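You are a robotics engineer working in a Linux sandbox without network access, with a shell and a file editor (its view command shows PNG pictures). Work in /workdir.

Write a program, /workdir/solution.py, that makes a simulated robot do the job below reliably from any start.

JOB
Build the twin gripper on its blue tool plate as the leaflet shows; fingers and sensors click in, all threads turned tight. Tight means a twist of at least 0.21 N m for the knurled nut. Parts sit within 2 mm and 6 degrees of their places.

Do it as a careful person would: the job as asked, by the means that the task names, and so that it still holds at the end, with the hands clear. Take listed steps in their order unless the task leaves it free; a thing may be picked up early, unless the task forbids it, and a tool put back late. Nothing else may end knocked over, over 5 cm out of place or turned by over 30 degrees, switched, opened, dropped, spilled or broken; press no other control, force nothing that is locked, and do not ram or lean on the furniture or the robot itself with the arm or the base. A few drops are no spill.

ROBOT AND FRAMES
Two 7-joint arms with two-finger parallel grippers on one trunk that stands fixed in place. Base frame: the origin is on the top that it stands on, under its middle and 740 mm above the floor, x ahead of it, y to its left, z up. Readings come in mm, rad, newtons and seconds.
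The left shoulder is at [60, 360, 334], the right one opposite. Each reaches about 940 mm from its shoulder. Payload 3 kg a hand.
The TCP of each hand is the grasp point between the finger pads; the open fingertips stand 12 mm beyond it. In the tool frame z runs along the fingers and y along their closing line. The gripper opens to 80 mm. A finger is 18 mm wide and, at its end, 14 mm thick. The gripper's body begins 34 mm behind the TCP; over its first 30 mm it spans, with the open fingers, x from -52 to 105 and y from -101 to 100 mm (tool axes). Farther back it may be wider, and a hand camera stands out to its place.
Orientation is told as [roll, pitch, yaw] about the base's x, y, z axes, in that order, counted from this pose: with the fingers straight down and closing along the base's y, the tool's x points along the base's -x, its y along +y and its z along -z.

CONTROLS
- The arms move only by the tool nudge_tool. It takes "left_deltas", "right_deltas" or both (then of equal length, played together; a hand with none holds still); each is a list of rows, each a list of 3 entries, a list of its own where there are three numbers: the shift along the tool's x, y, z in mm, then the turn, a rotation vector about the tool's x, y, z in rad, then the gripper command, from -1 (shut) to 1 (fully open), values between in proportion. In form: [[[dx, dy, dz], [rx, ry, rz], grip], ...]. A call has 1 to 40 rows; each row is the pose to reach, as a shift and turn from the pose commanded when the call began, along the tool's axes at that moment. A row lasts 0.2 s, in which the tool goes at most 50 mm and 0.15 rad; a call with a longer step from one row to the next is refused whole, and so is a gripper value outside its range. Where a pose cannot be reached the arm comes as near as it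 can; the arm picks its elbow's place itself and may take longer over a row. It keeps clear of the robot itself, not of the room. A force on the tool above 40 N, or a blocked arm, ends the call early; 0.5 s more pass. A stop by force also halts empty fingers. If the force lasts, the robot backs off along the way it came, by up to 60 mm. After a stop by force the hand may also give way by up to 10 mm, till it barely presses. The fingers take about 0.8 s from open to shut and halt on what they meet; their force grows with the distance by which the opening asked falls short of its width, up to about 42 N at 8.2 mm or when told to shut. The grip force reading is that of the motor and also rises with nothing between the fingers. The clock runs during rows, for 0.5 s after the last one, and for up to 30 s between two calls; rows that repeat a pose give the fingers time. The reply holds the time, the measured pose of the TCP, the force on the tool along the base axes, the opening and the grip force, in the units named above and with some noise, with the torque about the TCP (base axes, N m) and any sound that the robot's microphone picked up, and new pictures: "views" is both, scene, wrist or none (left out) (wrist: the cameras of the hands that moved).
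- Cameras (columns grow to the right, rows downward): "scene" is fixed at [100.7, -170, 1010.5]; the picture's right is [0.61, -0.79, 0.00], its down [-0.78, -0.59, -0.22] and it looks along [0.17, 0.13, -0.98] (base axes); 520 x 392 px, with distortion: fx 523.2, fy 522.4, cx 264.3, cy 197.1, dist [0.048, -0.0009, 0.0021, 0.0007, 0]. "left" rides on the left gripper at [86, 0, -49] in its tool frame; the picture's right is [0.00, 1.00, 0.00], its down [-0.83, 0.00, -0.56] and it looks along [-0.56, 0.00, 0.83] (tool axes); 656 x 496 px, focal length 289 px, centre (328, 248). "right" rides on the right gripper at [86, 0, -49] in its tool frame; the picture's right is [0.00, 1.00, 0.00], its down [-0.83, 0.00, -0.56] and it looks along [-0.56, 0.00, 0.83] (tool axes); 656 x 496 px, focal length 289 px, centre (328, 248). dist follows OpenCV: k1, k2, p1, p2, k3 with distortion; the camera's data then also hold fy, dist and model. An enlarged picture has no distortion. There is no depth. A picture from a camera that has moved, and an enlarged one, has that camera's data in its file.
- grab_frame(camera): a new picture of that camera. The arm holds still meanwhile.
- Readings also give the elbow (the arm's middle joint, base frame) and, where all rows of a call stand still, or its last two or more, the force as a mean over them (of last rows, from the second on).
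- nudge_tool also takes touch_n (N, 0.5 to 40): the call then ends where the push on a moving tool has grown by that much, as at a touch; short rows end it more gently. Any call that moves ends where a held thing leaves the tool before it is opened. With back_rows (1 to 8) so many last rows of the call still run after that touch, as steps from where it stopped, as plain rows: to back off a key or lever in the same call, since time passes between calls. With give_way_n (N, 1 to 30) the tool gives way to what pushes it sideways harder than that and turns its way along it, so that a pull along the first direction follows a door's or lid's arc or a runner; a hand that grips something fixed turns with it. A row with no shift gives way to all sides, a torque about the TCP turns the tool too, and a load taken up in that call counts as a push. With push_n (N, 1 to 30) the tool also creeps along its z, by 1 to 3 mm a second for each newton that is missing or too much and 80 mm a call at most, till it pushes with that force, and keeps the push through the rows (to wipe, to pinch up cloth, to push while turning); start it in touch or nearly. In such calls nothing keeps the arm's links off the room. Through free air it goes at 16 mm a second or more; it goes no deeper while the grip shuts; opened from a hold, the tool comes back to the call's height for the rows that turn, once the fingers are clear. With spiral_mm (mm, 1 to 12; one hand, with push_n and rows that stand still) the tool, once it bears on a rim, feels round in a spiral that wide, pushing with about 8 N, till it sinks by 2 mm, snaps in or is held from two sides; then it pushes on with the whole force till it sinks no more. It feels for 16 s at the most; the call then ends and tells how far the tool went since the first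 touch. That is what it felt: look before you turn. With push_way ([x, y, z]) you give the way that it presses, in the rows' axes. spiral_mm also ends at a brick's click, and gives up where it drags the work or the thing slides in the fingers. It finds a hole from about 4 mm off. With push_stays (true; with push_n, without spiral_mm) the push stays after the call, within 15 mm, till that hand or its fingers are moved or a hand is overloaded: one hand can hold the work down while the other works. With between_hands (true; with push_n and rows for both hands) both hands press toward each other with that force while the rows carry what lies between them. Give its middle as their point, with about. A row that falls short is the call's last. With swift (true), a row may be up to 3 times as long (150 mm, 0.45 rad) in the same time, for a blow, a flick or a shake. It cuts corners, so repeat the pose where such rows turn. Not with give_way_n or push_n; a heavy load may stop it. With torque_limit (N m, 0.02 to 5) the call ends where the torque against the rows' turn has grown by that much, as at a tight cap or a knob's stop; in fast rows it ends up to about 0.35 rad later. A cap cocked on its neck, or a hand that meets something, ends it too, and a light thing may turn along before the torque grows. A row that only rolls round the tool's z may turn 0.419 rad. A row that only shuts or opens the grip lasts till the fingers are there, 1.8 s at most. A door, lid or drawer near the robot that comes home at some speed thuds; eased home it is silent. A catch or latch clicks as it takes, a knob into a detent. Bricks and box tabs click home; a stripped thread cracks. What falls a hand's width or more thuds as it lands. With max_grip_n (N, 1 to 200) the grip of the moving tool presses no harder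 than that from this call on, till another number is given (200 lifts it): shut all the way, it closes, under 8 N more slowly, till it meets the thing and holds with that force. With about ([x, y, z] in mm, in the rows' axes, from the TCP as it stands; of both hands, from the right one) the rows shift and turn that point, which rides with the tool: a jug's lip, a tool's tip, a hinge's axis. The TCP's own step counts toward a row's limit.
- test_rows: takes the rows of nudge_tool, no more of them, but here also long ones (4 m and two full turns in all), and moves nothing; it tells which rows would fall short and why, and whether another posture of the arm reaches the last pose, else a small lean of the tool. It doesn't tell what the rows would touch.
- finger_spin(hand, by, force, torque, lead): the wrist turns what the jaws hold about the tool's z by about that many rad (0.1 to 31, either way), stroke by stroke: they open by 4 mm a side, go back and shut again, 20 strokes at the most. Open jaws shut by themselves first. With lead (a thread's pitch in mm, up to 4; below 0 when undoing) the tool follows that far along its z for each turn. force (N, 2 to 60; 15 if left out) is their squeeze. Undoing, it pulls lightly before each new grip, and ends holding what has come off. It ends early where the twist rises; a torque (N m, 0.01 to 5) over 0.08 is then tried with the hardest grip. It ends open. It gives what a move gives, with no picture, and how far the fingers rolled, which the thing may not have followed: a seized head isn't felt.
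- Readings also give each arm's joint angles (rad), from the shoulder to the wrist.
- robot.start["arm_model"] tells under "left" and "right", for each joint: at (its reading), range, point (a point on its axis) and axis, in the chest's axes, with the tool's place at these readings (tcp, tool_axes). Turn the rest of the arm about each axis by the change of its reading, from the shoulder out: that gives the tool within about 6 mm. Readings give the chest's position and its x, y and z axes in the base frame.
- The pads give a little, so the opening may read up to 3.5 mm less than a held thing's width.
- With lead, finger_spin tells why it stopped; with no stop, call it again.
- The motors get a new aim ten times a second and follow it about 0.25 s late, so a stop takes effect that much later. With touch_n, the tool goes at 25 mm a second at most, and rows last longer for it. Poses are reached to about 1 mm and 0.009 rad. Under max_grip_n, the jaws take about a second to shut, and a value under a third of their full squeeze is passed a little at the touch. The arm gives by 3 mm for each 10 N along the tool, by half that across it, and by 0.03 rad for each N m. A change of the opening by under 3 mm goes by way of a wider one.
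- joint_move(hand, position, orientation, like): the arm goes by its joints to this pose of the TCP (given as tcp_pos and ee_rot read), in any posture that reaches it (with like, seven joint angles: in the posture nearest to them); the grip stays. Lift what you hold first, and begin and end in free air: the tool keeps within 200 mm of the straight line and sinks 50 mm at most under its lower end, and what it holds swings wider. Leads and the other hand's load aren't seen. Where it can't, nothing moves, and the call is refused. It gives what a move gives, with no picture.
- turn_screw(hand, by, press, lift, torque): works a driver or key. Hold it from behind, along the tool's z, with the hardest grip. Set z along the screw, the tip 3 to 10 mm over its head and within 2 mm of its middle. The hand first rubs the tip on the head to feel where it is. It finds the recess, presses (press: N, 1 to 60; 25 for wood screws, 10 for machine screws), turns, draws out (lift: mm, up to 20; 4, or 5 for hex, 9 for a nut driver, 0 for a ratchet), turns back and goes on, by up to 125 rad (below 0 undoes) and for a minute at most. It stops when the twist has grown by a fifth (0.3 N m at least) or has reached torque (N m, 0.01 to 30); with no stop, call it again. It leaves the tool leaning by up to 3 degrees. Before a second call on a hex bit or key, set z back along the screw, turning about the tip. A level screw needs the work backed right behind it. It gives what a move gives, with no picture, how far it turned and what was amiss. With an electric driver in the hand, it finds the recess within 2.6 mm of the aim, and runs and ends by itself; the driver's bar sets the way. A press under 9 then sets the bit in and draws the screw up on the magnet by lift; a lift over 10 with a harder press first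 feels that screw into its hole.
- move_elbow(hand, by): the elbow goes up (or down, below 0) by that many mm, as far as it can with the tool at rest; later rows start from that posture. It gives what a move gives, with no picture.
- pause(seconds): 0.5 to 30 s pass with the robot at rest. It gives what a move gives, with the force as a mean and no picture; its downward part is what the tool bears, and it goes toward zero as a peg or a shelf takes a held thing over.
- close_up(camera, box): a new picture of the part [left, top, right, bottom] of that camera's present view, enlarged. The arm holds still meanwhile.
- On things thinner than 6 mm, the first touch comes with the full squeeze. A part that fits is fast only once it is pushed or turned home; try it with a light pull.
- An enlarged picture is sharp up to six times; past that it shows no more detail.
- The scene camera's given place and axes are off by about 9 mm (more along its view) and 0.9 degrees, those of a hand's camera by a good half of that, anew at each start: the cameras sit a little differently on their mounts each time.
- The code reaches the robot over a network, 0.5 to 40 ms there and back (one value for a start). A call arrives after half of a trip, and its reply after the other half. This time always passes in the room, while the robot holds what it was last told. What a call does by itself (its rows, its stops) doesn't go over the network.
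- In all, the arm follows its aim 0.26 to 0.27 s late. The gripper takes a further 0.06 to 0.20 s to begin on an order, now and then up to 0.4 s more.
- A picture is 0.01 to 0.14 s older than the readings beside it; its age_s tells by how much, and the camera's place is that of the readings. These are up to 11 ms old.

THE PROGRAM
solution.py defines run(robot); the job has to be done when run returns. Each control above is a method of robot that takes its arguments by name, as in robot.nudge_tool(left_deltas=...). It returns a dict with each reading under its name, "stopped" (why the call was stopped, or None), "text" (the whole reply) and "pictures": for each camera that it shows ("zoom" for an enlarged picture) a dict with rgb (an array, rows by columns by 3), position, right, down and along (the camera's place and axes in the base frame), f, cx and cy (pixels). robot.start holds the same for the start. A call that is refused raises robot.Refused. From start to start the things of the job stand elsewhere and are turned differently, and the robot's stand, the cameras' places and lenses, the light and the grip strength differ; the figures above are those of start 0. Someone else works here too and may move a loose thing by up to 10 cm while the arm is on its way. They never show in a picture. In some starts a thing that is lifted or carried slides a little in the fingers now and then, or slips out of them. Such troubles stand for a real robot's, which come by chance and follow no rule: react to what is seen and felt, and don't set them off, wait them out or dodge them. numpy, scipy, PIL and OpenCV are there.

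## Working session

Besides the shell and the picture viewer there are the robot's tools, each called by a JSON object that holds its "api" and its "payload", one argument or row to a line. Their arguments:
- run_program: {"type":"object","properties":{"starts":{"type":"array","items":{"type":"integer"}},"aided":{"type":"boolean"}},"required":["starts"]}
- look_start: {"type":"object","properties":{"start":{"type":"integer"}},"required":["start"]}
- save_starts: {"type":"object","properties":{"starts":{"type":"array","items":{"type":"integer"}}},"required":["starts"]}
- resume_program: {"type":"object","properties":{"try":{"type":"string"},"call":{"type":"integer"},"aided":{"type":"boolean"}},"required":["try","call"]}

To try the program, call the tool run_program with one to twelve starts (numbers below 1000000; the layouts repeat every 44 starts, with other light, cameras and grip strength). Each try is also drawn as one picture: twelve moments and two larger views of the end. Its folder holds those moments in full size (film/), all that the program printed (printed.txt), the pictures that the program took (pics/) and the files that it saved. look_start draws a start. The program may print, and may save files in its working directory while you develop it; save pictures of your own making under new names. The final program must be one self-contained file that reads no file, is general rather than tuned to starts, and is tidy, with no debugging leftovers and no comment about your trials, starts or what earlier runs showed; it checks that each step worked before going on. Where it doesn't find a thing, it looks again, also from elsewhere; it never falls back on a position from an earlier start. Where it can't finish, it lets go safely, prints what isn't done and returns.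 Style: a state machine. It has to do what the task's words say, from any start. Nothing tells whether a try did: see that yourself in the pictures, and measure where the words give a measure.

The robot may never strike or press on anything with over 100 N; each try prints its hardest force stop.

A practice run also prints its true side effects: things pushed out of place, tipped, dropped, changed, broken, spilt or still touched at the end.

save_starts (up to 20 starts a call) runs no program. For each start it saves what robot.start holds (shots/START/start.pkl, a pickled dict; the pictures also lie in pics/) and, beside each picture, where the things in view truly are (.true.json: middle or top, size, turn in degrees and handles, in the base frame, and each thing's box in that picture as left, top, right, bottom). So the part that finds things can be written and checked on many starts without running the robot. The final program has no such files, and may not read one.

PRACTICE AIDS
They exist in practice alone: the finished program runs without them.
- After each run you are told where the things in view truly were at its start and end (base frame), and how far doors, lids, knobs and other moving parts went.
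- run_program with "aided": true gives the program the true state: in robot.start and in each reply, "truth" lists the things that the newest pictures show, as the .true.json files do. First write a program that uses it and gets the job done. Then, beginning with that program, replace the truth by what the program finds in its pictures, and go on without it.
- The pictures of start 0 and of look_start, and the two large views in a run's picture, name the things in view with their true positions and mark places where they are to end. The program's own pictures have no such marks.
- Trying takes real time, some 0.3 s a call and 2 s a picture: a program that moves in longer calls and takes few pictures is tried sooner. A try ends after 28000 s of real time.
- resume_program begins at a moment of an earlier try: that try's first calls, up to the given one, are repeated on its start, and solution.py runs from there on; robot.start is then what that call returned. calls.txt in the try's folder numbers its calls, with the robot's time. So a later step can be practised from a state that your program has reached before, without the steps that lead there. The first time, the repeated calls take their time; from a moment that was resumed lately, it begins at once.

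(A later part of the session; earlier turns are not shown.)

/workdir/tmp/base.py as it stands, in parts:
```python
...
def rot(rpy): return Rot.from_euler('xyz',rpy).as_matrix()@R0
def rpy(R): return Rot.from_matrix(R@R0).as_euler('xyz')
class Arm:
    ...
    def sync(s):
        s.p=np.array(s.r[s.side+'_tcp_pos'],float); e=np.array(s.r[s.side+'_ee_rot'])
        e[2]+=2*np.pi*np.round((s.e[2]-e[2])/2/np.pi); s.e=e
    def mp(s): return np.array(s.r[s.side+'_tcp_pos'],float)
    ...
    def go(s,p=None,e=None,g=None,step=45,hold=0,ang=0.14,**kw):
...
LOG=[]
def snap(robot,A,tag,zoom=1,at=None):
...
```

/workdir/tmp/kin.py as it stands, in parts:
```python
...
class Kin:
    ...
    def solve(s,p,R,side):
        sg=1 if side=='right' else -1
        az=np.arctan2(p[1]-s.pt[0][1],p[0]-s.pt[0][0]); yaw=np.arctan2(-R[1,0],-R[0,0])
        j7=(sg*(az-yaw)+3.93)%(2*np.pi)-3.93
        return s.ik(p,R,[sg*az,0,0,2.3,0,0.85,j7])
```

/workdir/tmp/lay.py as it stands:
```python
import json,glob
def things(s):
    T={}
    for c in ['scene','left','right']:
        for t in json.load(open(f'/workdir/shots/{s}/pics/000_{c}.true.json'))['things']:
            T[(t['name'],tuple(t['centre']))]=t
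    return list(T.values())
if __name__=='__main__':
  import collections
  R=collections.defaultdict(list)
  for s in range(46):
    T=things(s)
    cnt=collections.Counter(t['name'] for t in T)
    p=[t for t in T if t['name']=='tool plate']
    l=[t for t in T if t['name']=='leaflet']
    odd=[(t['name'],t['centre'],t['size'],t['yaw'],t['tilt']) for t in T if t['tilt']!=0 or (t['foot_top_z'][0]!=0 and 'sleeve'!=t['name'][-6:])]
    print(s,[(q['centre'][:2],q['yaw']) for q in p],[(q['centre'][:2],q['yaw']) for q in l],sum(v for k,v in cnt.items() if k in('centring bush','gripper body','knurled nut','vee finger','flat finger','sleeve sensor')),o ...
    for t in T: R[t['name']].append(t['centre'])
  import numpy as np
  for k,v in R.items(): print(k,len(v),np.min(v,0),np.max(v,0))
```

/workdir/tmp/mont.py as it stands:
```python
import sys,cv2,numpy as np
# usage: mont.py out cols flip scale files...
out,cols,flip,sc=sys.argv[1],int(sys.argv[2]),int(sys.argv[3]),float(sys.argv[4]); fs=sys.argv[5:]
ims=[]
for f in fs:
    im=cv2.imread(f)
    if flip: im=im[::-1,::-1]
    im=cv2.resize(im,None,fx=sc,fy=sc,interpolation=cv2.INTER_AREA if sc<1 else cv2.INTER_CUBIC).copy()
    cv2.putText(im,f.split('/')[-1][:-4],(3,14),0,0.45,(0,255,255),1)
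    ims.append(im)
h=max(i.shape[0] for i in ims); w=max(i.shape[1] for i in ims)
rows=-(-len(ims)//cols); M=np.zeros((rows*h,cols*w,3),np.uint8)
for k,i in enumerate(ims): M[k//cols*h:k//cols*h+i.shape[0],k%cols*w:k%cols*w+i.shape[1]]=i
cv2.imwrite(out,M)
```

View /workdir/start0/pics/000_scene.png

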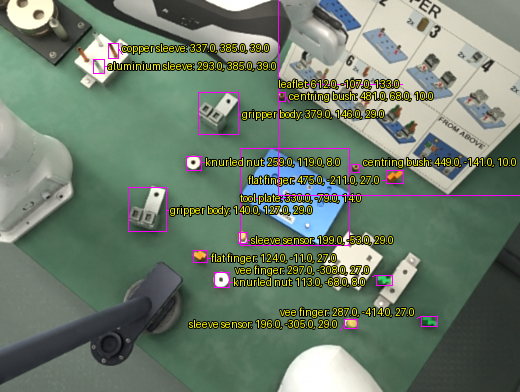

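```bash
cd /workdir && cat tmp/meas.py && cat tmp/m1.py && cat solution.py | head -120 && python tmp/lay.py
```

```text
import numpy as np,cv2,pickle
from scipy.spatial.transform import Rotation as Rot
from scipy.optimize import least_squares
from scipy.ndimage import map_coordinates
np.set_printoptions(suppress=True,precision=2,linewidth=200)
CAM_P=np.array([86.,0,-49.]); CAM_R=np.array([[0,1.,0],[-0.8282,0,-0.5605],[-0.5605,0,0.8282]]).T
def cam(pic,cal):
    R=np.array([pic['right'],pic['down'],pic['along']]).T; u,_,v=np.linalg.svd(R); R=u@v
    return R@Rot.from_rotvec(cal[3:6]).as_matrix(), pic['position']+R@cal[:3]
def proj(pic,cal,P):
    R,t=cam(pic,cal); d=(P-t)@R
    return d[:,:2]/d[:,2:]*pic['f']+[pic['cx']+cal[6],pic['cy']+cal[7]]
def place(x,P):
    c,s=np.cos(x[2]),np.sin(x[2]); return P@np.array([[c,s,0],[-s,c,0],[0,0,1]])+[x[0],x[1],0]
def line(a,b,n=12):
    a,b=np.array(a,float),np.array(b,float); t=np.linspace(.1,.9,n)[:,None]; return np.hstack([a+(b-a)*t,np.tile((b-a)/np.linalg.norm(b-a),(n,1))])
def rect(x0,x1,y0,y1,z,n=12):
    c=[(x0,y0,z),(x1,y0,z),(x1,y1,z),(x0,y1,z)]; return np.vstack([line(c[i],c[(i+1)%4],n) for i in range(4)])
def circ(x,y,z,r,n=24):
    a=np.arange(n)*2*np.pi/n; return np.c_[x+r*np.cos(a),y+r*np.sin(a),a*0+z,-np.sin(a),np.cos(a),a*0]
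def search(pic,u,nrm,w):
    im=cv2.GaussianBlur(np.sqrt(pic['rgb'].astype('f4')),(0,0),0.8); s=np.arange(-w,w+.01,.5)
    g=(u[:,None]+nrm[:,None]*s[:,None]).astype('f4'); pr=cv2.remap(im,g[...,0],g[...,1],cv2.INTER_LINEAR,borderMode=cv2.BORDER_REPLICATE)
    d=np.linalg.norm(pr[:,2:]-pr[:,:-2],axis=2); k=np.argmax((d*np.exp(-(s[1:-1]/w)**2))[:,1:-1],1)+1; i=np.arange(len(u))
    a,b,c=d[i,k-1],d[i,k],d[i,k+1]; o=np.clip(.5*(a-c)/(a-2*b+c-1e-9),-1,1)
    ok=(b>.25)&(u>3).all(1)&(u<[652,492]).all(1)
    return u+nrm*(s[1:-1][k]+.5*o)[:,None],ok
def fit(pics,model,x0,widths,prior=None):
    # model(x,i)-> cal, world samples
    x=np.array(x0,float)
    for w in widths:
        M=[]
        for i,p in enumerate(pics):
            cal,P,T=model(x,i); u=proj(p,cal,P); t=proj(p,cal,P+.1*T)-u; t/=np.linalg.norm(t,axis=1)[:,None]; n=t[:,::-1]*[1,-1]
            M.append((*search(p,u,n,w),n))
        def res(x):
            r=[]
            for i,p in enumerate(pics):
                cal,P,T=model(x,i); v,ok,n=M[i]; r.append((((proj(p,cal,P)-v)*n).sum(1))[ok])
            return np.concatenate(r+([prior(x)] if prior else []))
        s=least_squares(res,x,loss='cauchy',f_scale=max(.4,w/5),x_scale='jac'); x=s.x
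    r=res(x); print('n',len(r),'med',np.median(abs(r)))
    return x
def draw(p,cal,P,sc=1):
    im=cv2.resize(p['rgb'][:,:,::-1],None,fx=sc,fy=sc).copy()
    for u in proj(p,cal,P): cv2.circle(im,tuple((((u+.5)*sc-.5)*16).round().astype(int)),8,(0,0,255),-1,cv2.LINE_AA,4)
    return im[::-1,::-1]
from meas import *
log=pickle.load(open('../runs/008_start0/log.pkl','rb')); pics=[l['pic'] for l in log if l['tag']=='plate']
def geo(g):
    z,bx,by,br,sy,sr,ly,lw,lh,ty,tz,tr,W,H=g
    return np.vstack([rect(-W,W,-H,H,z,25),*[circ(s*bx,by,z,br) for s in(-1,1)],*[circ(s*bx,sy,z,sr) for s in(-1,1)],rect(-lw,lw,ly-lh,ly+lh,z),*[circ(s*bx,ty,tz,tr) for s in(-1,1)]])
g0=[12,52,12,7.5,47,5.5,-46,25,7,-42,27,3.4,90,60]
def model(x,i):
    E=geo(g0 if len(x)==9 else x[9:23]); return np.r_[x[:6],-.5,-.5] if len(x)<25 else np.r_[x[:6],x[23:25]],place(x[6:9],E[:,:3]),place([0,0,x[8]],E[:,3:])
x=fit(pics,model,[0,0,0,0,0,0,330,-79,np.radians(-84)],[25,20,12,6,3]); print(x[:3],x[3:6]*57.3,x[6:8],x[8]*57.3)
x=fit(pics,model,np.r_[x,g0],[4,3,2]); print(x[:3],x[3:6]*57.3,x[6:8],x[8]*57.3,x[9:])
np.save('cal_r0.npy',np.r_[x[:6],-.5,-.5])
cv2.imwrite('a.png',np.hstack([draw(pics[i],*model(x,i)[:2],1.5) for i in (1,3)]))
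import numpy as np
from scipy.spatial.transform import Rotation as Rot
R0=np.diag([-1.,1.,-1.])
def rot(rpy): return Rot.from_euler('xyz',rpy).as_matrix()@R0
def rpy(R): return Rot.from_matrix(R@R0).as_euler('xyz')
class Kin:
    def __init__(s,start,side):
        m=start['arm_model'][side]; C=np.array(start['chest axes']).T; c=np.array(start['chest position'])
        s.at=np.array(m['at']); s.lo,s.hi=np.array(m['range']).T
        s.pt=np.array(m['point'])@C.T+c; s.ax=np.array(m['axis'])@C.T; s.ax/=np.linalg.norm(s.ax,axis=1)[:,None]
        s.tcp=C@m['tcp']+c; s.R=C@np.array(m['tool_axes']).T
        s.K=np.array([np.cross(np.eye(3),a) for a in s.ax])
    def fk(s,q):
        q=np.atleast_2d(q); n=len(q); R=np.tile(np.eye(3),(n,1,1)); t=np.zeros((n,3)); P=[];A=[]
        for j in range(7):
            P.append(R@s.pt[j]+t); A.append(R@s.ax[j])
            d=(q[:,j]-s.at[j])[:,None,None]
            R=R@(np.eye(3)+np.sin(d)*s.K[j]+(1-np.cos(d))*(s.K[j]@s.K[j]))
            t=P[-1]-R@s.pt[j]
        return R@s.tcp+t,R@s.R,np.stack(P,1),np.stack(A,1)
    def ik(s,p,R,q0,fix=True,it=40):
        q=np.array(q0,float)
        for _ in range(it):
            p1,R1,P,A=s.fk(q)
            e=np.r_[(p-p1[0])/300,Rot.from_matrix(R@R1[0].T).as_rotvec()]
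            J=np.vstack([np.cross(A[0],p1[0]-P[0]).T/300,A[0].T])
            if fix: J[:,2]=0
            dq=J.T@np.linalg.solve(J@J.T+1e-3*np.eye(6),e); dq*=min(1,0.4/(abs(dq).max()+1e-9))
            q=np.clip(q+dq,s.lo+0.03,s.hi-0.03)
        return q,np.linalg.norm(e)
    def solve(s,p,R,side):
        sg=1 if side=='right' else -1
        az=np.arctan2(p[1]-s.pt[0][1],p[0]-s.pt[0][0]); yaw=np.arctan2(-R[1,0],-R[0,0])
        j7=(sg*(az-yaw)+3.93)%(2*np.pi)-3.93
        return s.ik(p,R,[sg*az,0,0,2.3,0,0.85,j7])
import numpy as np, cv2, pickle, time
from scipy.spatial.transform import Rotation as Rot
R0=np.diag([-1.,1.,-1.])
def rot(rpy): return Rot.from_euler('xyz',rpy).as_matrix()@R0
def rpy(R): return Rot.from_matrix(R@R0).as_euler('xyz')
class Arm:
    def __init__(s,robot,side):
        s.robot=robot; s.side=side; s.r=robot.start; s.g=1.0; s.e=np.zeros(3)
        s.sync()
    def sync(s):
        s.p=np.array(s.r[s.side+'_tcp_pos'],float); e=np.array(s.r[s.side+'_ee_rot'])
        e[2]+=2*np.pi*np.round((s.e[2]-e[2])/2/np.pi); s.e=e
    def mp(s): return np.array(s.r[s.side+'_tcp_pos'],float)
    def mR(s): return rot(s.r[s.side+'_ee_rot'])
    def go(s,p=None,e=None,g=None,step=45,hold=0,ang=0.14,**kw):
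        p=s.p if p is None else np.array(p,float); e=s.e if e is None else np.array(e,float)
        if g is not None: s.g=g
        n=int(max(1,np.ceil(np.linalg.norm(p-s.p)/step),np.ceil(np.linalg.norm(e-s.e)/ang)))
        W=[(s.p+(p-s.p)*i/n,s.e+(e-s.e)*i/n) for i in range(1,n+1)]; W+=[W[-1]]*hold
        while W:
            k=0
            while k<min(40,len(W)) and np.linalg.norm(W[k][1]-s.e)<2.9: k+=1
            R=rot(s.e)
            rows=[[(R.T@(a-s.p)).tolist(),Rot.from_matrix(R.T@rot(b)).as_rotvec().tolist(),s.g] for a,b in W[:k]]
            s.r=s.robot.nudge_tool(**{s.side+'_deltas':rows},**kw)
            s.p,s.e=W[k-1]; W=W[k:]
            if s.r['stopped']: print('STOP',s.r['stopped']); s.sync(); break
        return s.r
CAM_P=np.array([86.,0,-49.]); 
CAM_R=np.array([[0,1.,0],[-0.8282,0,-0.5605],[-0.5605,0,0.8282]]).T
def look_pose(target,yaw,tilt,dist):
    e=[0,np.radians(34.09)-tilt,yaw]; R=rot(e)
    c=np.array(target,float)-R@CAM_R[:,2]*dist
    return c-R@CAM_P,e
def proj(p,P):
    d=np.asarray(P,float)-p['position']; z=d@p['along']
    return np.stack([d@p['right']/z*p['f']+p['cx'], d@p['down']/z*p['f']+p['cy']],-1)
LOG=[]
def snap(robot,A,tag,zoom=1,at=None):
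    if zoom==1:
        r=robot.grab_frame(camera=A.side); pic=r['pictures'][A.side]
    else:
        c=np.array([328,248.])
        if at is not None:
            Rc=A.mR()@CAM_R; d=Rc.T@(np.array(at)-A.mp()-A.mR()@CAM_P); c=c+288.9*d[:2]/d[2]
        h=np.array([328,248.])/zoom; c=np.clip(c,h,np.array([656,496])-h)
        r=robot.close_up(camera=A.side,box=[int(v) for v in (*(c-h),*(c+h))]); pic=r['pictures']['zoom']
    LOG.append(dict(tag=tag,pic=pic,p=A.mp(),R=A.mR(),truth=r.get('truth'),side=A.side))
    return pic
def jump(A,p,e):
    k=Kin(A.robot.start,A.side); q,err=k.solve(np.array(p,float),rot(e),A.side)
    if err>2e-3: print('no ik',p,e,q.round(2)); return False
    t0=A.r['t']; w=time.time()
    try: A.r=A.robot.joint_move(hand=A.side,position=[float(v) for v in p],orientation=rpy(rot(e)).tolist(),like=q.tolist())
    except A.robot.Refused as x: print('refused',x); return False
    A.p=np.array(p,float); A.e=np.array(e,float)
    print('jump',round(A.r['t']-t0,1),round(time.time()-w,1),(A.mp()-p).round(1),Rot.from_matrix(A.mR()@rot(e).T).as_rotvec().round(3),q.round(2),(A.r[A.side+'_joint angles']-q).round(2),A.r['stopped'])
    return True
def run(robot):
    L=Arm(robot,'left'); A=Arm(robot,'right')
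    L.go([380,72,330]); jump(L,[300,600,330],[0,0,0]); print(L.r['text'])
    def view(A,tag,t,yaw,tilt,dist,zoom):
        p,e=look_pose(t,np.radians(yaw),np.radians(tilt),dist)
        if jump(A,p,e): snap(robot,A,tag,zoom)
    view(A,'mast',[0,0,150],150,70,420,1)
    view(A,'mast',[0,0,400],170,95,420,1)
    view(A,'sensor',[199,-53,29],90,0,260,6); view(A,'sensor',[199,-53,29],130,50,260,6); view(A,'sensor',[199,-53,29],170,60,260,6)
    view(A,'stands',[300,-300,20],150,40,300,2)
    view(A,'vee',[287,-414,27],150,50,260,6);view(A,'vee',[287,-414,27],190,50,260,6)
    jump(A,[300,-650,330],[0,0,0])
    view(L,'stands',[300,-300,20],-90,45,300,2);view(L,'stands',[300,-300,20],-60,10,300,2)
    view(L,'vee',[287,-414,27],-90,45,260,6);view(L,'vee',[287,-414,27],-90,15,260,6)
    view(L,'base',[60,-360,150],-120,65,450,1)
    view(L,'holder',[315,405,30],-150,45,300,2);view(L,'holder',[315,405,30],-20,20,300,1)
    jump(L,[400,200,260],[0,0,0])
    for e in ([0,0,0],[0,0,-np.pi/2],[0,0,-np.pi]):
        L.go([400,200,260],e,hold=2)
        if e[2]==0: view(A,'hand',[400,200,300],90,88,400,2)
        else: snap(robot,A,'hand',2)
        LOG[-1]['other']=(L.mp(),L.mR(),L.r['left_grip_width'])
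    L.go(g=-0.6,hold=5);snap(robot,A,'hand',6,at=[400,200,275]); LOG[-1]['other']=(L.mp(),L.mR(),L.r['left_grip_width'])
    L.go(e=[0,0,-np.pi/2],hold=2);snap(robot,A,'hand',6,at=[400,200,275]); LOG[-1]['other']=(L.mp(),L.mR(),L.r['left_grip_width'])
    L.go(e=[0,0,-np.pi/4],g=0.5,hold=5);snap(robot,A,'hand',6,at=[400,200,275]); LOG[-1]['other']=(L.mp(),L.mR(),L.r['left_grip_width'])
    pickle.dump(LOG,open('log.pkl','wb'))
0 [([330.0, -79.0], -84.0)] [([612.0, -107.0], -90.0)] 12 []
1 [([181.0, -67.0], -167.0)] [([620.0, -120.0], -90.0)] 12 [('vee finger', [224.0, -300.0, 8.0], [16.0, 16.0, 53.0], -69.0, 90)]
2 [([381.0, -72.0], 2.0)] [([596.0, -32.0], -89.0)] 10 []
3 [([202.0, -199.0], 100.0)] [([624.0, -160.0], -90.0)] 12 [('flat finger', [349.0, -384.0, 8.0], [16.0, 16.0, 53.0], 3.0, 90)]
4 [([265.0, -222.0], -115.0)] [([612.0, -349.0], -88.0)] 11 [('vee finger', [270.0, -535.0, 34.0], [16.0, 16.0, 53.0], 13.0, 0)]
5 [([425.0, -67.0], 86.0)] [([614.0, -64.0], -89.0)] 12 [('vee finger', [255.0, -299.0, 8.0], [16.0, 16.0, 53.0], -73.0, 90)]
6 [([309.0, -110.0], -90.0)] [([611.0, -130.0], -90.0)] 11 []
7 [([190.0, 154.0], -18.0)] [([624.0, -60.0], -90.0)] 12 [('vee finger', [200.0, -253.0, 8.0], [16.0, 16.0, 53.0], -93.0, 90)]
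8 [([336.0, -67.0], -92.0)] [([599.0, -90.0], -84.0)] 11 []
9 [([426.0, 97.0], 88.0)] [([612.0, -47.0], -92.0)] 12 [('vee finger', [295.0, -382.0, 8.0], [16.0, 16.0, 53.0], 173.0, 90)]
10 [([206.0, -38.0], 23.0)] [([624.0, -60.0], -90.0)] 12 []
11 [([350.0, -43.0], -91.0)] [([603.0, -74.0], -88.0)] 12 []
12 [([347.0, -25.0], 103.0)] [([598.0, 40.0], -94.0)] 12 [('sleeve sensor', [342.0, -243.0, 36.0], [17.0, 17.0, 58.0], 26.0, 4)]
13 [([138.0, -182.0], -148.0)] [([617.0, -167.0], -90.0)] 12 []
14 [([353.0, -53.0], -133.0)] [([618.0, -80.0], -90.0)] 12 [('vee finger', [373.0, -196.0, 8.0], [16.0, 16.0, 53.0], 110.0, 90)]
15 [([309.0, 22.0], 178.0)] [([611.0, -43.0], -92.0)] 12 []
16 [([302.0, -119.0], 167.0)] [([607.0, -28.0], -93.0)] 12 [('sleeve sensor', [219.0, -328.0, 8.0], [17.0, 17.0, 58.0], 101.0, 92)]
17 [([369.0, -63.0], 9.0)] [([611.0, 9.0], -90.0)] 12 []
18 [([324.0, -43.0], -86.0)] [([613.0, -50.0], -91.0)] 11 []
19 [([363.0, -502.0], 87.0)] [([624.0, 230.0], -90.0)] 12 []
20 [([291.0, -106.0], -96.0)] [([594.0, -145.0], -87.0)] 11 []
21 [([252.0, -93.0], -90.0)] [([574.0, -110.0], -90.0)] 12 [('sleeve sensor', [143.0, -222.0, 8.0], [17.0, 17.0, 58.0], -33.0, 92), ('vee finger', [187.0, -233.0, 8.0], [16.0, 16.0, 53.0], 155.0, 90)]
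22 [([313.0, 81.0], 85.0)] [([608.0, -91.0], -91.0)] 10 []
23 [([305.0, -113.0], 82.0)] [([605.0, -140.0], -88.0)] 12 []
24 [([301.0, -46.0], -85.0)] [([624.0, -60.0], -90.0)] 12 [('flat finger', [289.0, -381.0, 8.0], [16.0, 16.0, 53.0], -6.0, 90)]
25 [([361.0, -40.0], 180.0)] [([603.0, -139.0], -87.0)] 12 []
26 [([383.0, -84.0], -154.0)] [([611.0, -69.0], -88.0)] 11 [('sleeve sensor', [239.0, -291.0, 8.0], [17.0, 17.0, 58.0], -178.0, 92)]
27 [([192.0, -75.0], -1.0)] [([601.0, -12.0], -94.0)] 12 []
28 [([325.0, -92.0], -84.0)] [([590.0, -86.0], -89.0)] 12 []
29 [([253.0, -4.0], -175.0)] [([624.0, -60.0], -90.0)] 12 []
30 [([211.0, -41.0], 123.0)] [([574.0, -60.0], -90.0)] 12 [('sleeve sensor', [156.0, -265.0, 8.0], [17.0, 17.0, 58.0], 135.0, 92), ('flat finger', [184.0, -361.0, 8.0], [16.0, 16.0, 53.0], 88.0, 90)]
31 [([240.0, -38.0], 9.0)] [([624.0, -60.0], -90.0)] 12 []
32 [([254.0, -137.0], 167.0)] [([589.0, -52.0], -91.0)] 12 []
33 [([340.0, -99.0], 154.0)] [([616.0, -62.0], -88.0)] 12 []
34 [([190.0, -54.0], -154.0)] [([613.0, -41.0], -89.0)] 12 []
35 [([385.0, -86.0], -173.0)] [([622.0, -150.0], -90.0)] 11 []
36 [([369.0, -74.0], -178.0)] [([573.0, -57.0], -90.0)] 12 []
37 [([402.0, -64.0], 93.0)] [([613.0, -202.0], -89.0)] 11 []
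38 [([239.0, -34.0], 14.0)] [([574.0, -60.0], -90.0)] 12 [('vee finger', [77.0, -201.0, 8.0], [16.0, 16.0, 53.0], -172.0, 90)]
39 [([210.0, -48.0], -74.0)] [([619.0, -15.0], -89.0)] 12 []
40 [([313.0, -234.0], -74.0)] [([624.0, -260.0], -90.0)] 12 []
41 [([198.0, -157.0], 93.0)] [([619.0, -166.0], -89.0)] 12 [('flat finger', [258.0, -423.0, 31.0], [16.0, 16.0, 53.0], 57.0, 0)]
42 [([327.0, 9.0], -110.0)] [([611.0, -76.0], -92.0)] 11 [('vee finger', [223.0, -291.0, 8.0], [16.0, 16.0, 53.0], 121.0, 90)]
43 [([195.0, -215.0], 5.0)] [([624.0, -260.0], -90.0)] 12 []
44 [([330.0, -79.0], -84.0)] [([612.0, -107.0], -90.0)] 12 []
45 [([181.0, -67.0], -167.0)] [([620.0, -120.0], -90.0)] 12 [('vee finger', [224.0, -300.0, 8.0], [16.0, 16.0, 53.0], -69.0, 90)]
tool plate 46 [ 138. -502.   14.] [426. 154.  14.]
centring bush 86 [ 132. -368.   10.] [539. 283.  10.]
gripper body 91 [ 103. -284.   29.] [486. 324.  29.]
knurled nut 92 [  94. -451.    8.] [466. 341.   8.]
vee finger 91 [  77. -680.    8.] [536. 110.  34.]
flat finger 90 [  71. -612.    8.] [518. 140.  31.]
sleeve sensor 89 [  73. -629.    8.] [517.  14.  36.]
leaflet 46 [ 573. -349.  133.] [624. 230. 133.]
copper sleeve 19 [287. -15.  39.] [337. 425.  39.]
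aluminium sleeve 11 [293.  25.  39.] [337. 425.  39.]
```

```bash
cd /workdir && ls runs/005_start0/pics runs/006_start0/pics | head -60; python -c "
import sys; sys.path.insert(0,'tmp')
from lay import things
for t in things(0): print(t)
import pickle
s=pickle.load(open('shots/0/start.pkl','rb')); print(s.keys()); print(s['arm_model']); print(s['text'])
"
```

```text
runs/005_start0/pics:
000_left.json
000_left.png
000_right.json
000_right.png
000_scene.json
000_scene.png
002_scene.json
002_scene.png
004_right.json
004_right.png
005_zoom.json
005_zoom.png
006_zoom.json
006_zoom.png
007_zoom.json
007_zoom.png
008_zoom.json
008_zoom.png
009_zoom.json
009_zoom.png

runs/006_start0/pics:
000_left.json
000_left.png
000_right.json
000_right.png
000_scene.json
000_scene.png
005_zoom.json
005_zoom.png
006_zoom.json
006_zoom.png
007_zoom.json
007_zoom.png
008_zoom.json
008_zoom.png
009_zoom.json
009_zoom.png
010_zoom.json
010_zoom.png
011_zoom.json
011_zoom.png
012_zoom.json
012_zoom.png
{'name': 'tool plate', 'centre': [330.0, -79.0, 14.0], 'size': [180.0, 120.0, 27.0], 'yaw': -84.0, 'tilt': 0, 'foot_top_z': [0.0, 27.0]}
{'name': 'centring bush', 'centre': [449.0, -141.0, 10.0], 'size': [12.0, 12.0, 19.0], 'yaw': -103.0, 'tilt': 0, 'foot_top_z': [0.0, 19.0], 'box': [638, 97, 656, 113]}
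{'name': 'gripper body', 'centre': [140.0, 127.0, 29.0], 'size': [46.0, 82.0, 58.0], 'yaw': 112.0, 'tilt': 0, 'foot_top_z': [0.0, 58.0]}
{'name': 'centring bush', 'centre': [481.0, 68.0, 10.0], 'size': [12.0, 12.0, 19.0], 'yaw': -164.0, 'tilt': 0, 'foot_top_z': [0.0, 19.0]}
{'name': 'gripper body', 'centre': [379.0, 146.0, 29.0], 'size': [46.0, 82.0, 58.0], 'yaw': 93.0, 'tilt': 0, 'foot_top_z': [0.0, 58.0]}
{'name': 'knurled nut', 'centre': [113.0, -68.0, 8.0], 'size': [28.0, 28.0, 16.0], 'yaw': -145.0, 'tilt': 0, 'foot_top_z': [0.0, 16.0]}
{'name': 'vee finger', 'centre': [297.0, -308.0, 27.0], 'size': [16.0, 16.0, 53.0], 'yaw': -135.0, 'tilt': 0, 'foot_top_z': [0.0, 53.0]}
{'name': 'flat finger', 'centre': [475.0, -211.0, 27.0], 'size': [16.0, 16.0, 53.0], 'yaw': 79.0, 'tilt': 0, 'foot_top_z': [0.0, 53.0], 'box': [561, 123, 610, 151]}
{'name': 'sleeve sensor', 'centre': [199.0, -53.0, 29.0], 'size': [17.0, 17.0, 58.0], 'yaw': 160.0, 'tilt': 0, 'foot_top_z': [0.0, 58.0]}
{'name': 'knurled nut', 'centre': [259.0, 119.0, 8.0], 'size': [28.0, 28.0, 16.0], 'yaw': -48.0, 'tilt': 0, 'foot_top_z': [0.0, 16.0]}
{'name': 'vee finger', 'centre': [287.0, -414.0, 27.0], 'size': [16.0, 16.0, 53.0], 'yaw': -153.0, 'tilt': 0, 'foot_top_z': [0.0, 53.0]}
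{'name': 'flat finger', 'centre': [124.0, -11.0, 27.0], 'size': [16.0, 16.0, 53.0], 'yaw': 6.0, 'tilt': 0, 'foot_top_z': [0.0, 53.0]}
{'name': 'sleeve sensor', 'centre': [196.0, -305.0, 29.0], 'size': [17.0, 17.0, 58.0], 'yaw': 109.0, 'tilt': 0, 'foot_top_z': [0.0, 58.0]}
{'name': 'leaflet', 'centre': [612.0, -107.0, 133.0], 'size': [420.0, 193.0, 265.0], 'yaw': -90.0, 'tilt': 0, 'foot_top_z': [0.0, 265.0], 'box': [428, 168, 656, 495]}
{'name': 'copper sleeve', 'centre': [337.0, 385.0, 39.0], 'size': [8.0, 8.0, 65.0], 'yaw': 90.0, 'tilt': 0, 'foot_top_z': [6.0, 71.0]}
{'name': 'aluminium sleeve', 'centre': [293.0, 385.0, 39.0], 'size': [8.0, 8.0, 65.0], 'yaw': 90.0, 'tilt': 0, 'foot_top_z': [6.0, 71.0]}
dict_keys(['stopped', 'text', 't', 'left_tcp_pos', 'left_ee_rot', 'left_force', 'left_moment', 'left_grip_width', 'left_grasp_force', 'left_joint angles', 'left_elbow', 'right_tcp_pos', 'right_ee_rot', 'right_force', 'right_moment', 'right_grip_width', 'right_grasp_force', 'right_joint angles', 'right_elbow', 'chest position', 'chest axes', 'pictures', 'arm_model'])
{'left': {'at': [0.52308, 0.01152, 0.07819, 2.32042, -0.00122, 0.80966, 0.60266], 'range': [[-2.86234, 2.86234], [-1.72788, 1.72788], [-2.86234, 2.86234], [0.10472, 3.03687], [-2.86234, 2.86234], [-0.57596, 3.12414], [-3.64774, 2.07694]], 'point': [[60.0, 360.0, 0.0], [60.0, 360.0, 0.0], [63.2, 358.2, 316.0], [131.2, 311.5, 315.1], [407.3, 121.9, 109.9], [407.3, 121.9, 109.9], [479.8, 72.1, 2.9]], 'axis': [[0.0, 0.0, -1.0], [0.4995, 0.8663, 0.0], [-0.01, 0.0058, -0.9999], [0.5657, 0.8246, -0.0009], [-0.5967, 0.4101, 0.6898], [0.5664, 0.8241, 0.0], [0.0, 0.0, 1.0]], 'slides': [False, False, False, False, False, False, False], 'tcp': [479.8, 72.1, -97.1], 'tool_axes': [[-1.0, -0.0005, 0.0], [-0.0005, 1.0, 0.0],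 [0.0, 0.0, -1.0]]}, 'right': {'at': [-0.2789, -0.31137, 0.01763, 2.48343, 0.00663, 0.96936, -0.26616], 'range': [[-2.86234, 2.86234], [-1.72788, 1.72788], [-2.86234, 2.86234], [0.10472, 3.03687], [-2.86234, 2.86234], [-0.57596, 3.12414], [-3.64774, 2.07694]], 'point': [[60.0, -360.0, 0.0], [60.0, -360.0, 0.0], [-33.1, -333.4, 300.8], [42.8, -353.6, 326.1], [393.5, -448.5, 176.9], [393.5, -448.5, 176.9], [478.4, -471.6, 69.9]], 'axis': [[0.0, 0.0, 1.0], [0.2753, 0.9614, 0.0], [-0.2945, 0.0843, 0.9519], [0.259, 0.9659, -0.0054], [0.7956, -0.2165, -0.5658], [0.2626, 0.9649, 0.0], [0.0, 0.0, -1.0]], 'slides': [False, False, False, False, False, False, False], 'tcp': [478.4, -471.6, -30.1], 'tool_axes': [[-1.0, -0.0004, 0.0], [-0.0004, 1.0, 0.0], [0.0, 0.0, -1.0]]}}
t: 0.0
left_tcp_pos: [479.9, 72.4, 236.8]
left_ee_rot: [0.0, 0.0, 0.002]
left_force: [0.0, -0.4, -0.1]
left_moment: [0.0, 0.01, 0.01]
left_grip_width: 80.0
left_grasp_force: 0.1
left_joint angles: [0.524, 0.012, 0.079, 2.321, -0.002, 0.81, 0.602]
left_elbow: [130.4, 313.7, 648.7]
right_tcp_pos: [478.6, -471.4, 303.9]
right_ee_rot: [0.0, 0.0, 0.0]
right_force: [0.7, 0.1, 0.1]
right_moment: [-0.03, 0.0, 0.03]
right_grip_width: 80.0
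right_grasp_force: 0.2
right_joint angles: [-0.279, -0.311, 0.017, 2.484, 0.007, 0.969, -0.267]
right_elbow: [44.5, -354.2, 659.3]
chest position: [0.0, 0.0, 333.9]
chest axes: [[1.0, 0.0004, 0.0], [-0.0004, 1.0, 0.0], [0.0, 0.0, 1.0]]
```

```bash
cd /workdir && python tmp/mont.py tmp/a.png 3 1 0.8 runs/005_start0/pics/00[4-9]_*.png && ls runs/002_start1 runs/002_start1/pics pics; cat runs/009_start0/printed.txt | head -30
```

```text
pics:

runs/002_start1:
pics

runs/002_start1/pics:
000_left.json
000_left.png
000_right.json
000_right.png
000_scene.json
000_scene.png
jump 2.9 2.8 [ 0.1  0.1 -0.4] [-0.004 -0.003 -0.002] [-0.78 -0.66  0.    2.69  0.    1.11 -0.78] [ 0.01  0.   -0.01 -0.   -0.   -0.    0.  ] None
t: 4.3
left_tcp_pos: [300.1, 600.1, 329.6]
left_ee_rot: [-0.004, -0.003, -0.002]
left_force: [-0.6, -0.8, 0.2]
left_moment: [0.02, -0.02, 0.01]
left_grip_width: 80.0
left_grasp_force: 0.1
left_joint angles: [-0.773, -0.66, -0.014, 2.693, -0.003, 1.108, -0.784]
left_elbow: [-32.7, 271.7, 634.1]
right_tcp_pos: [478.7, -471.3, 303.9]
right_ee_rot: [0.0, 0.0, 0.001]
right_force: [0.7, -0.5, -1.1]
right_moment: [-0.01, 0.03, -0.02]
right_grip_width: 80.0
right_grasp_force: 0.1
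right_joint angles: [-0.279, -0.311, 0.017, 2.484, 0.007, 0.969, -0.265]
right_elbow: [44.5, -354.2, 659.3]
chest position: [0.0, 0.0, 333.9]
chest axes: [[1.0, 0.0001, 0.0], [-0.0001, 1.0, 0.0], [0.0, 0.0, 1.0]]
jump 8.3 3.8 [ 36.3 -21.   -2.9] [-0.15  -0.002 -0.251] [ 0.49 -0.61  0.    2.74  0.53  1.41 -2.33] [-0.13  0.03  0.05 -0.03 -0.04 -0.04  0.2 ] stopped (right hand): the arm was blocked (forearm on something outside); the commanded pose is now the measured one
jump 1.9 2.1 [-0.5 -0.  -0.1] [ 0.001 -0.002  0.002] [ 0.5  -0.02  0.    2.    0.65  2.02 -2.45] [ 0.02 -0.   -0.02  0.   -0.   -0.   -0.  ] None
jump 3.9 3.9 [0.4 0.3 0.2] [-0.    -0.002  0.004] [ 1.27  0.03  0.    2.37 -0.17  1.32 -0.21] [-0.39  0.    0.39 -0.   -0.02  0.    0.01] None
jump 3.1 2.1 [0.4 0.3 0.2] [0. 0. 0.] [ 0.76 -0.44  0.    3.    0.49  0.62 -1.91] [ 0.01  0.   -0.02 -0.   -0.01 -0.    0.01] None
jump 1.7 1.3 [-0.1  0.6  0.5] [ 0.     0.003 -0.002] [ 0.7   0.01  0.    2.55  0.44  0.92 -2.59] [ 0.02  0.   -0.02 -0.    0.    0.   -0.  ] None
jump 1.8 1.6 [ 0.1 -0.3 -0. ] [ 0.002 -0.001 -0.002] [ 0.01 -0.43  0.    2.85  0.07  0.82 -2.66] [ 0.03  0.   -0.04  0.   -0.02 -0.    0.01] None
jump 1.4 0.8 [-0.1 -0.5  0.3] [-0.001 -0.001  0.004] [-0.34 -0.21  0.    2.73  0.06  0.89 -3.01] [ 0.03 -0.   -0.03  0.   -0.01 -0.    0.01] None
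jump 1.3 0.9 [-0.5  0.2  0.1] [0.001 0.004 0.003] [-0.08 -0.22  0.    2.75 -0.09  0.88 -3.33] [ 0.01  0.   -0.01 -0.   -0.    0.   -0.  ] None
jump 4.1 2.4 [-0.7  0.   0. ] [ 0.002 -0.004 -0.001] [-0.88 -0.53  0.    2.6   0.    1.07 -0.88] [ 0.04 -0.   -0.04  0.   -0.02  0.    0.02] None
jump 27.0 3.1 [ 0.5  0.2 -0.2] [ 0.001 -0.    -0.001] [ 1.15  0.24  0.    2.18  0.15  0.56 -0.55] [-0.02  0.    0.02 -0.   -0.01  0.    0.  ] None
```

View /workdir/tmp/a.png

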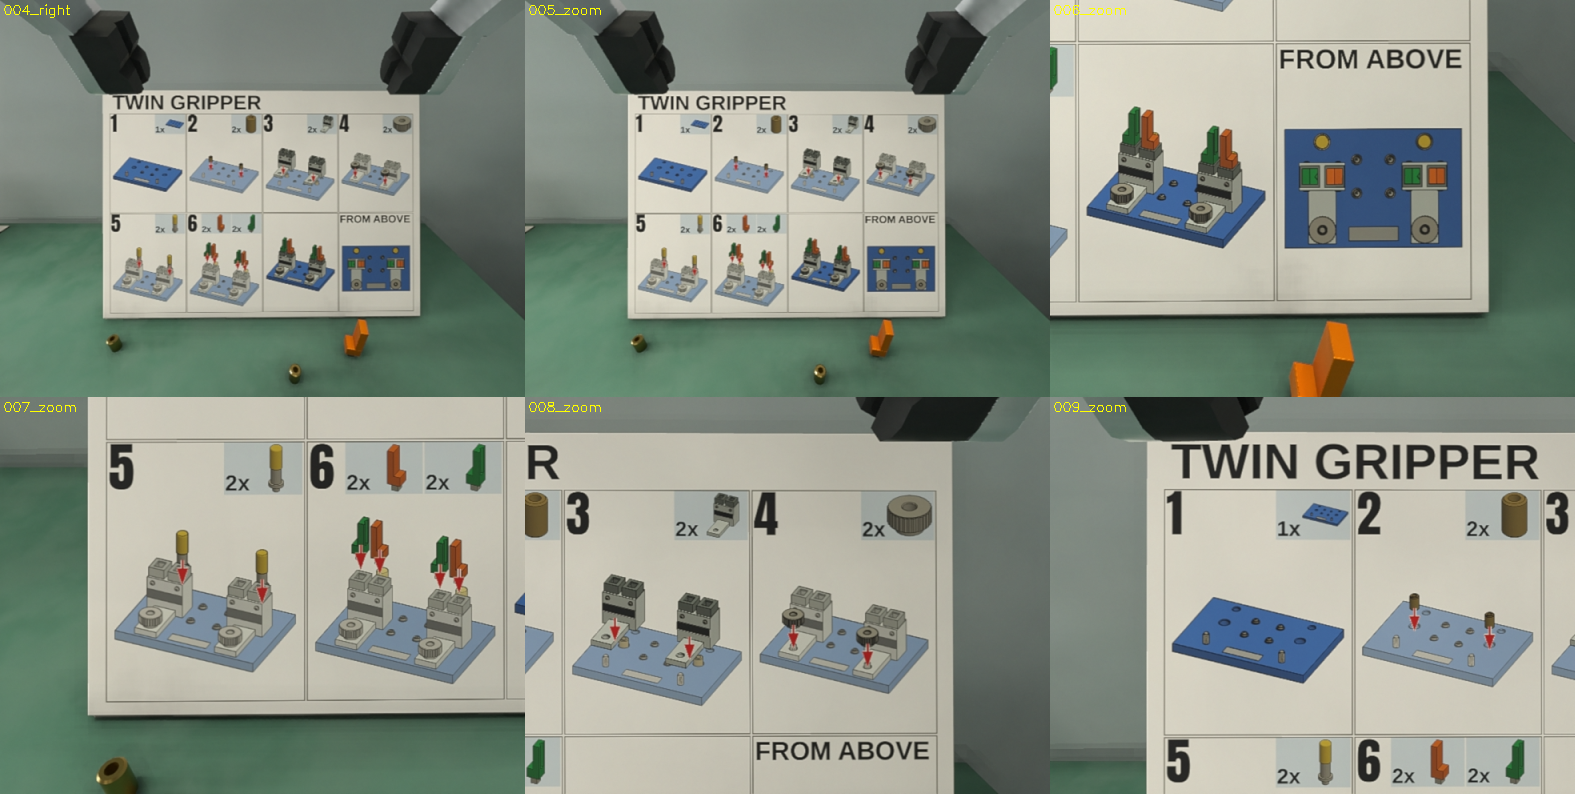

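```bash
cd /workdir && cat > tmp/e1.py <<'EOF'
np.set_printoptions(suppress=True,precision=1,linewidth=200)
def Rz(a): return np.array([[np.cos(a),-np.sin(a),0],[np.sin(a),np.cos(a),0],[0,0,1]])
def say(A,tag):
    r=A.r; s=A.side
    extra=[l for l in r['text'].split('\n') if not l.startswith(('t:','left_','right_','chest'))]
    print(f"{tag:10s} t={r['t']:.1f}",np.array(r[s+'_tcp_pos']),'F',np.array(r[s+'_force']),'M',r[s+'_moment'],'w',r[s+'_grip_width'],r[s+'_grasp_force'],extra)
def jump(A,p,e):
    k=Kin(A.robot.start,A.side); q,err=k.solve(np.array(p,float),rot(e),A.side)
    if err>2e-3: print('no ik',p,e,q.round(2)); return False
    try: A.r=A.robot.joint_move(hand=A.side,position=[float(v) for v in p],orientation=rpy(rot(e)).tolist(),like=q.tolist())
    except A.robot.Refused as x: print('refused',x); return False
    A.p=np.array(p,float); A.e=np.array(e,float)
    if A.r['stopped']: print(A.r['stopped'])
    return True
def pick(A,xy,z,yaw,op):
    jump(A,[*xy,150],[0,0,yaw])
    A.go([*xy,z+30],g=op/40-1); A.go([*xy,z],step=15,hold=1); say(A,'at')
    A.go(g=-1); say(A,'shut'); 
    A.go([*xy,150]); say(A,'lifted'); snap(A.robot,A,'held',3,at=A.mp())
def insert(A,xy,z0,z1,yaw,push,op,spiral=True):
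    jump(A,[*xy,160],[0,0,yaw])
    A.go([*xy,z0+4],hold=2); say(A,'above'); snap(A.robot,A,'above',3,at=A.mp()-[0,0,20])
    A.go([*xy,z1],step=3,touch_n=4); A.sync(); say(A,'touch')
    kw=dict(spiral_mm=3) if spiral else {}
    A.go(hold=4,push_n=push,**kw); A.sync(); say(A,'push')
    A.r=A.robot.pause(seconds=0.5); say(A,'pause')
def release(A,op):
    A.go(g=op/40-1); say(A,'open'); A.go([*A.p[:2],170]); 
    r=A.robot.grab_frame(camera=A.side)
    print([ (t['name'],t['centre'],t['yaw'],t['tilt'],t['foot_top_z']) for t in r['truth'] if np.hypot(t['centre'][0]-330,t['centre'][1]+79)<100])
def run(robot):
    L=Arm(robot,'left'); A=Arm(robot,'right')
    py=np.radians(-84)
    def W(x,y): return (Rz(py)@[x,y,0])[:2]+[330,-79]
    def park(X): jump(X,[300,600 if X is L else -650,330],[0,0,0])
    L.go([380,72,330]); park(L)
    pick(A,[449,-141],23,np.radians(20),30); insert(A,W(52,12),23+12,20,np.radians(6),10,30); release(A,30); park(A)
    pick(L,[481,68],23,0,30); insert(L,W(-52,12),23+12,20,np.radians(6),10,30); release(L,30)
    for c,yw,sx in (([140,127],112,1),([379,146],93,-1)):
        o=np.array(c)+(Rz(np.radians(yw))@[0,27,0])[:2]
        pick(L,o,44,np.radians(yw-90),70); insert(L,W(52*sx,12),44+27,50,py+np.pi/2-np.pi,10,70) if 0 else insert(L,W(52*sx,12),44+27,50,py-np.pi/2,10,70); release(L,70)
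    for c,sx in (([113,-68],1),([259,119],-1)):
        pick(L,c,20,np.radians(-84),50); insert(L,W(52*sx,-42),20+27,35,np.radians(6),5,50)
        for k in range(3):
            L.r=robot.finger_spin(hand='left',by=31,force=20,torque=0.3,lead=1.25); L.sync(); say(L,'spin'); L.g=L.r['left_grip_width']/40-1
            if 'twist' in L.r['text'] or L.r['stopped']: break
        release(L,50)
    pick(L,[199,-53],50,np.radians(-84),36); insert(L,W(-52,47),50+12,48,np.radians(6),20,36); release(L,36)
    pick(L,[124,-11],44,np.radians(6),36); insert(L,W(-52+12.5,12),44+70,98,py,20,36); release(L,36)
    pickle.dump(LOG,open('log.pkl','wb'))
EOF
cat tmp/kin.py tmp/base.py tmp/e1.py > solution.py
```

```text
(no output)
```

{"api": "run_program", "payload": {
  "starts": [0],
  "aided": true
}}

```text
start 0: the program ran to its end; ended at 480 s after 126 calls; force stops 2, the hardest at 40 N; side effects: none; picture: runs/010_start0/film.png
truly, at the start (base frame, mm): tool plate middle [330.0, -79.0, 14.0], turned -84.0 degrees; centring bush middle [449.0, -141.0, 10.0], turned -103.0 degrees; gripper body middle [140.0, 127.0, 29.0], turned 112.0 degrees; centring bush middle [481.0, 68.0, 10.0], turned -164.0 degrees; gripper body middle [379.0, 146.0, 29.0], turned 93.0 degrees; knurled nut middle [113.0, -68.0, 8.0], turned -145.0 degrees; vee finger middle [297.0, -308.0, 27.0], turned -135.0 degrees; flat finger middle [475.0, -211.0, 27.0], turned 79.0 degrees; sleeve sensor middle [199.0, -53.0, 29.0], turned 160.0 degrees; knurled nut middle [259.0, 119.0, 8.0], turned -48.0 degrees; vee finger middle [287.0, -414.0, 27.0], turned -153.0 degrees; flat finger middle [124.0, -11.0, 27.0], turned 6.0 degrees; sleeve sensor middle [196.0, -305.0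, 29.0], turned 109.0 degrees; leaflet middle [612.0, -107.0, 133.0], turned -90.0 degrees; copper sleeve middle [337.0, 385.0, 39.0], turned 90.0 degrees; aluminium sleeve middle [293.0, 385.0, 39.0], turned 90.0 degrees
truly, at the end (base frame, mm): tool plate middle [366.0, -117.0, 14.0], turned -98.0 degrees; centring bush middle [370.0, -170.0, 13.0], turned -134.0 degrees; gripper body middle [128.0, 195.0, 29.0], turned 95.0 degrees; gripper body middle [359.0, -63.0, 41.0], turned -99.0 degrees; knurled nut middle [317.0, -162.0, 28.0], turned -141.0 degrees; vee finger middle [297.0, -308.0, 27.0], turned -135.0 degrees; flat finger middle [475.0, -211.0, 27.0], turned 79.0 degrees; sleeve sensor middle [384.0, 11.0, 8.0], turned 142.0 degrees; knurled nut middle [282.0, -27.0, 8.0], turned -55.0 degrees; vee finger middle [287.0, -414.0, 27.0], turned -153.0 degrees; flat finger middle [347.0, -37.0, 39.0], turned -87.0 degrees; sleeve sensor middle [196.0, -305.0, 29.0], turned 109.0 degrees; leaflet middle [612.0, -107.0, 133.0], turned -90.0 degrees
w a turn about the tool's z of: [5.411, -1.92]", 'stops so far: 2, the hardest at 40 N']
[('tool plate', [362.0, -117.0, 14.0], -96.0, 0, [0.0, 27.0]), ('centring bush', [368.0, -171.0, 13.0], -132.0, 0, [3.0, 22.0]), ('centring bush', [380.0, -67.0, 13.0], -120.0, 0, [3.0, 22.0]), ('gripper body', [353.0, -64.0, 41.0], -97.0, 0, [12.0, 70.0]), ('knurled nut', [314.0, -164.0, 28.0], -140.0, 0, [20.0, 36.0]), ('knurled nut', [282.0, -27.0, 8.0], -55.0, 0, [0.0, 16.0])]
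at         t=447.9 [124.8 -11.1  45.4] F [ 0.   0.8 -1. ] M [0.02, -0.04, -0.01] w 36.1 0.2 ["left joints allow a turn about the tool's z of: [0.0, -0.698]", 'stops so far: 2, the hardest at 40 N']
shut       t=449.2 [124.8 -11.   45.4] F [0.4 0.1 0. ] M [0.04, -0.01, 0.03] w 15.3 42.0 ["left joints allow a turn about the tool's z of: [0.0, -0.698]", 'stops so far: 2, the hardest at 40 N']
lifted     t=450.4 [122.6 -11.3 151.2] F [ 0.4  0.2 -0.4] M [0.05, 0.01, 0.01] w 15.3 41.8 ["left joints allow a turn about the tool's z of: [5.236, -0.524]", 'stops so far: 2, the hardest at 40 N']
above      t=455.0 [337.1 -37.7 117.9] F [ 0.6  0.7 -1.3] M [0.01, -0.02, 0.04] w 15.3 41.6 ["left joints allow a turn about the tool's z of: [3.316, -3.316]", 'stops so far: 2, the hardest at 40 N']
touch      t=457.0 [337.8 -38.6  98.2] F [-0.4  0.5 -1.6] M [0.03, -0.02, -0.02] w 15.3 41.6 ["left joints allow a turn about the tool's z of: [3.84, -3.316]", 'stops so far: 2, the hardest at 40 N']
push       t=476.8 [341.1 -38.7  57.3] F [-0.4  2.   9.6] M [0.13, 0.01, -0.03] w 15.3 42.4 ["left joints allow a turn about the tool's z of: [3.84, -3.316]", 'the left tool went since the first touch: [3.1, 0.2, 0.0]', 'stops so far: 2, the hardest at 40 N']
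pause      t=477.8 [341.2 -38.8  57.3] F [1.  2.7 8.4] M [0.12, 0.01, 0.02] w 15.3 42.2 ['stops so far: 2, the hardest at 40 N']
open       t=479.2 [340.3 -39.3  57.9] F [-2.6 -0.6  1. ] M [0.01, -0.07, -0.02] w 36.1 0.0 ["left joints allow a turn about the tool's z of: [3.84, -3.316]", 'stops so far: 2, the hardest at 40 N']
[('tool plate', [366.0, -117.0, 14.0], -98.0, 0, [0.0, 27.0]), ('centring bush', [370.0, -170.0, 13.0], -134.0, 0, [3.0, 22.0]), ('centring bush', [385.0, -67.0, 13.0], -123.0, 1, [3.0, 22.0]), ('gripper body', [359.0, -63.0, 41.0], -99.0, 0, [12.0, 70.0]), ('knurled nut', [317.0, -162.0, 28.0], -141.0, 0, [20.0, 36.0]), ('knurled nut', [282.0, -27.0, 8.0], -55.0, 0, [0.0, 16.0]), ('flat finger', [347.0, -37.0, 39.0], -87.0, 0, [12.0, 65.0])]
```

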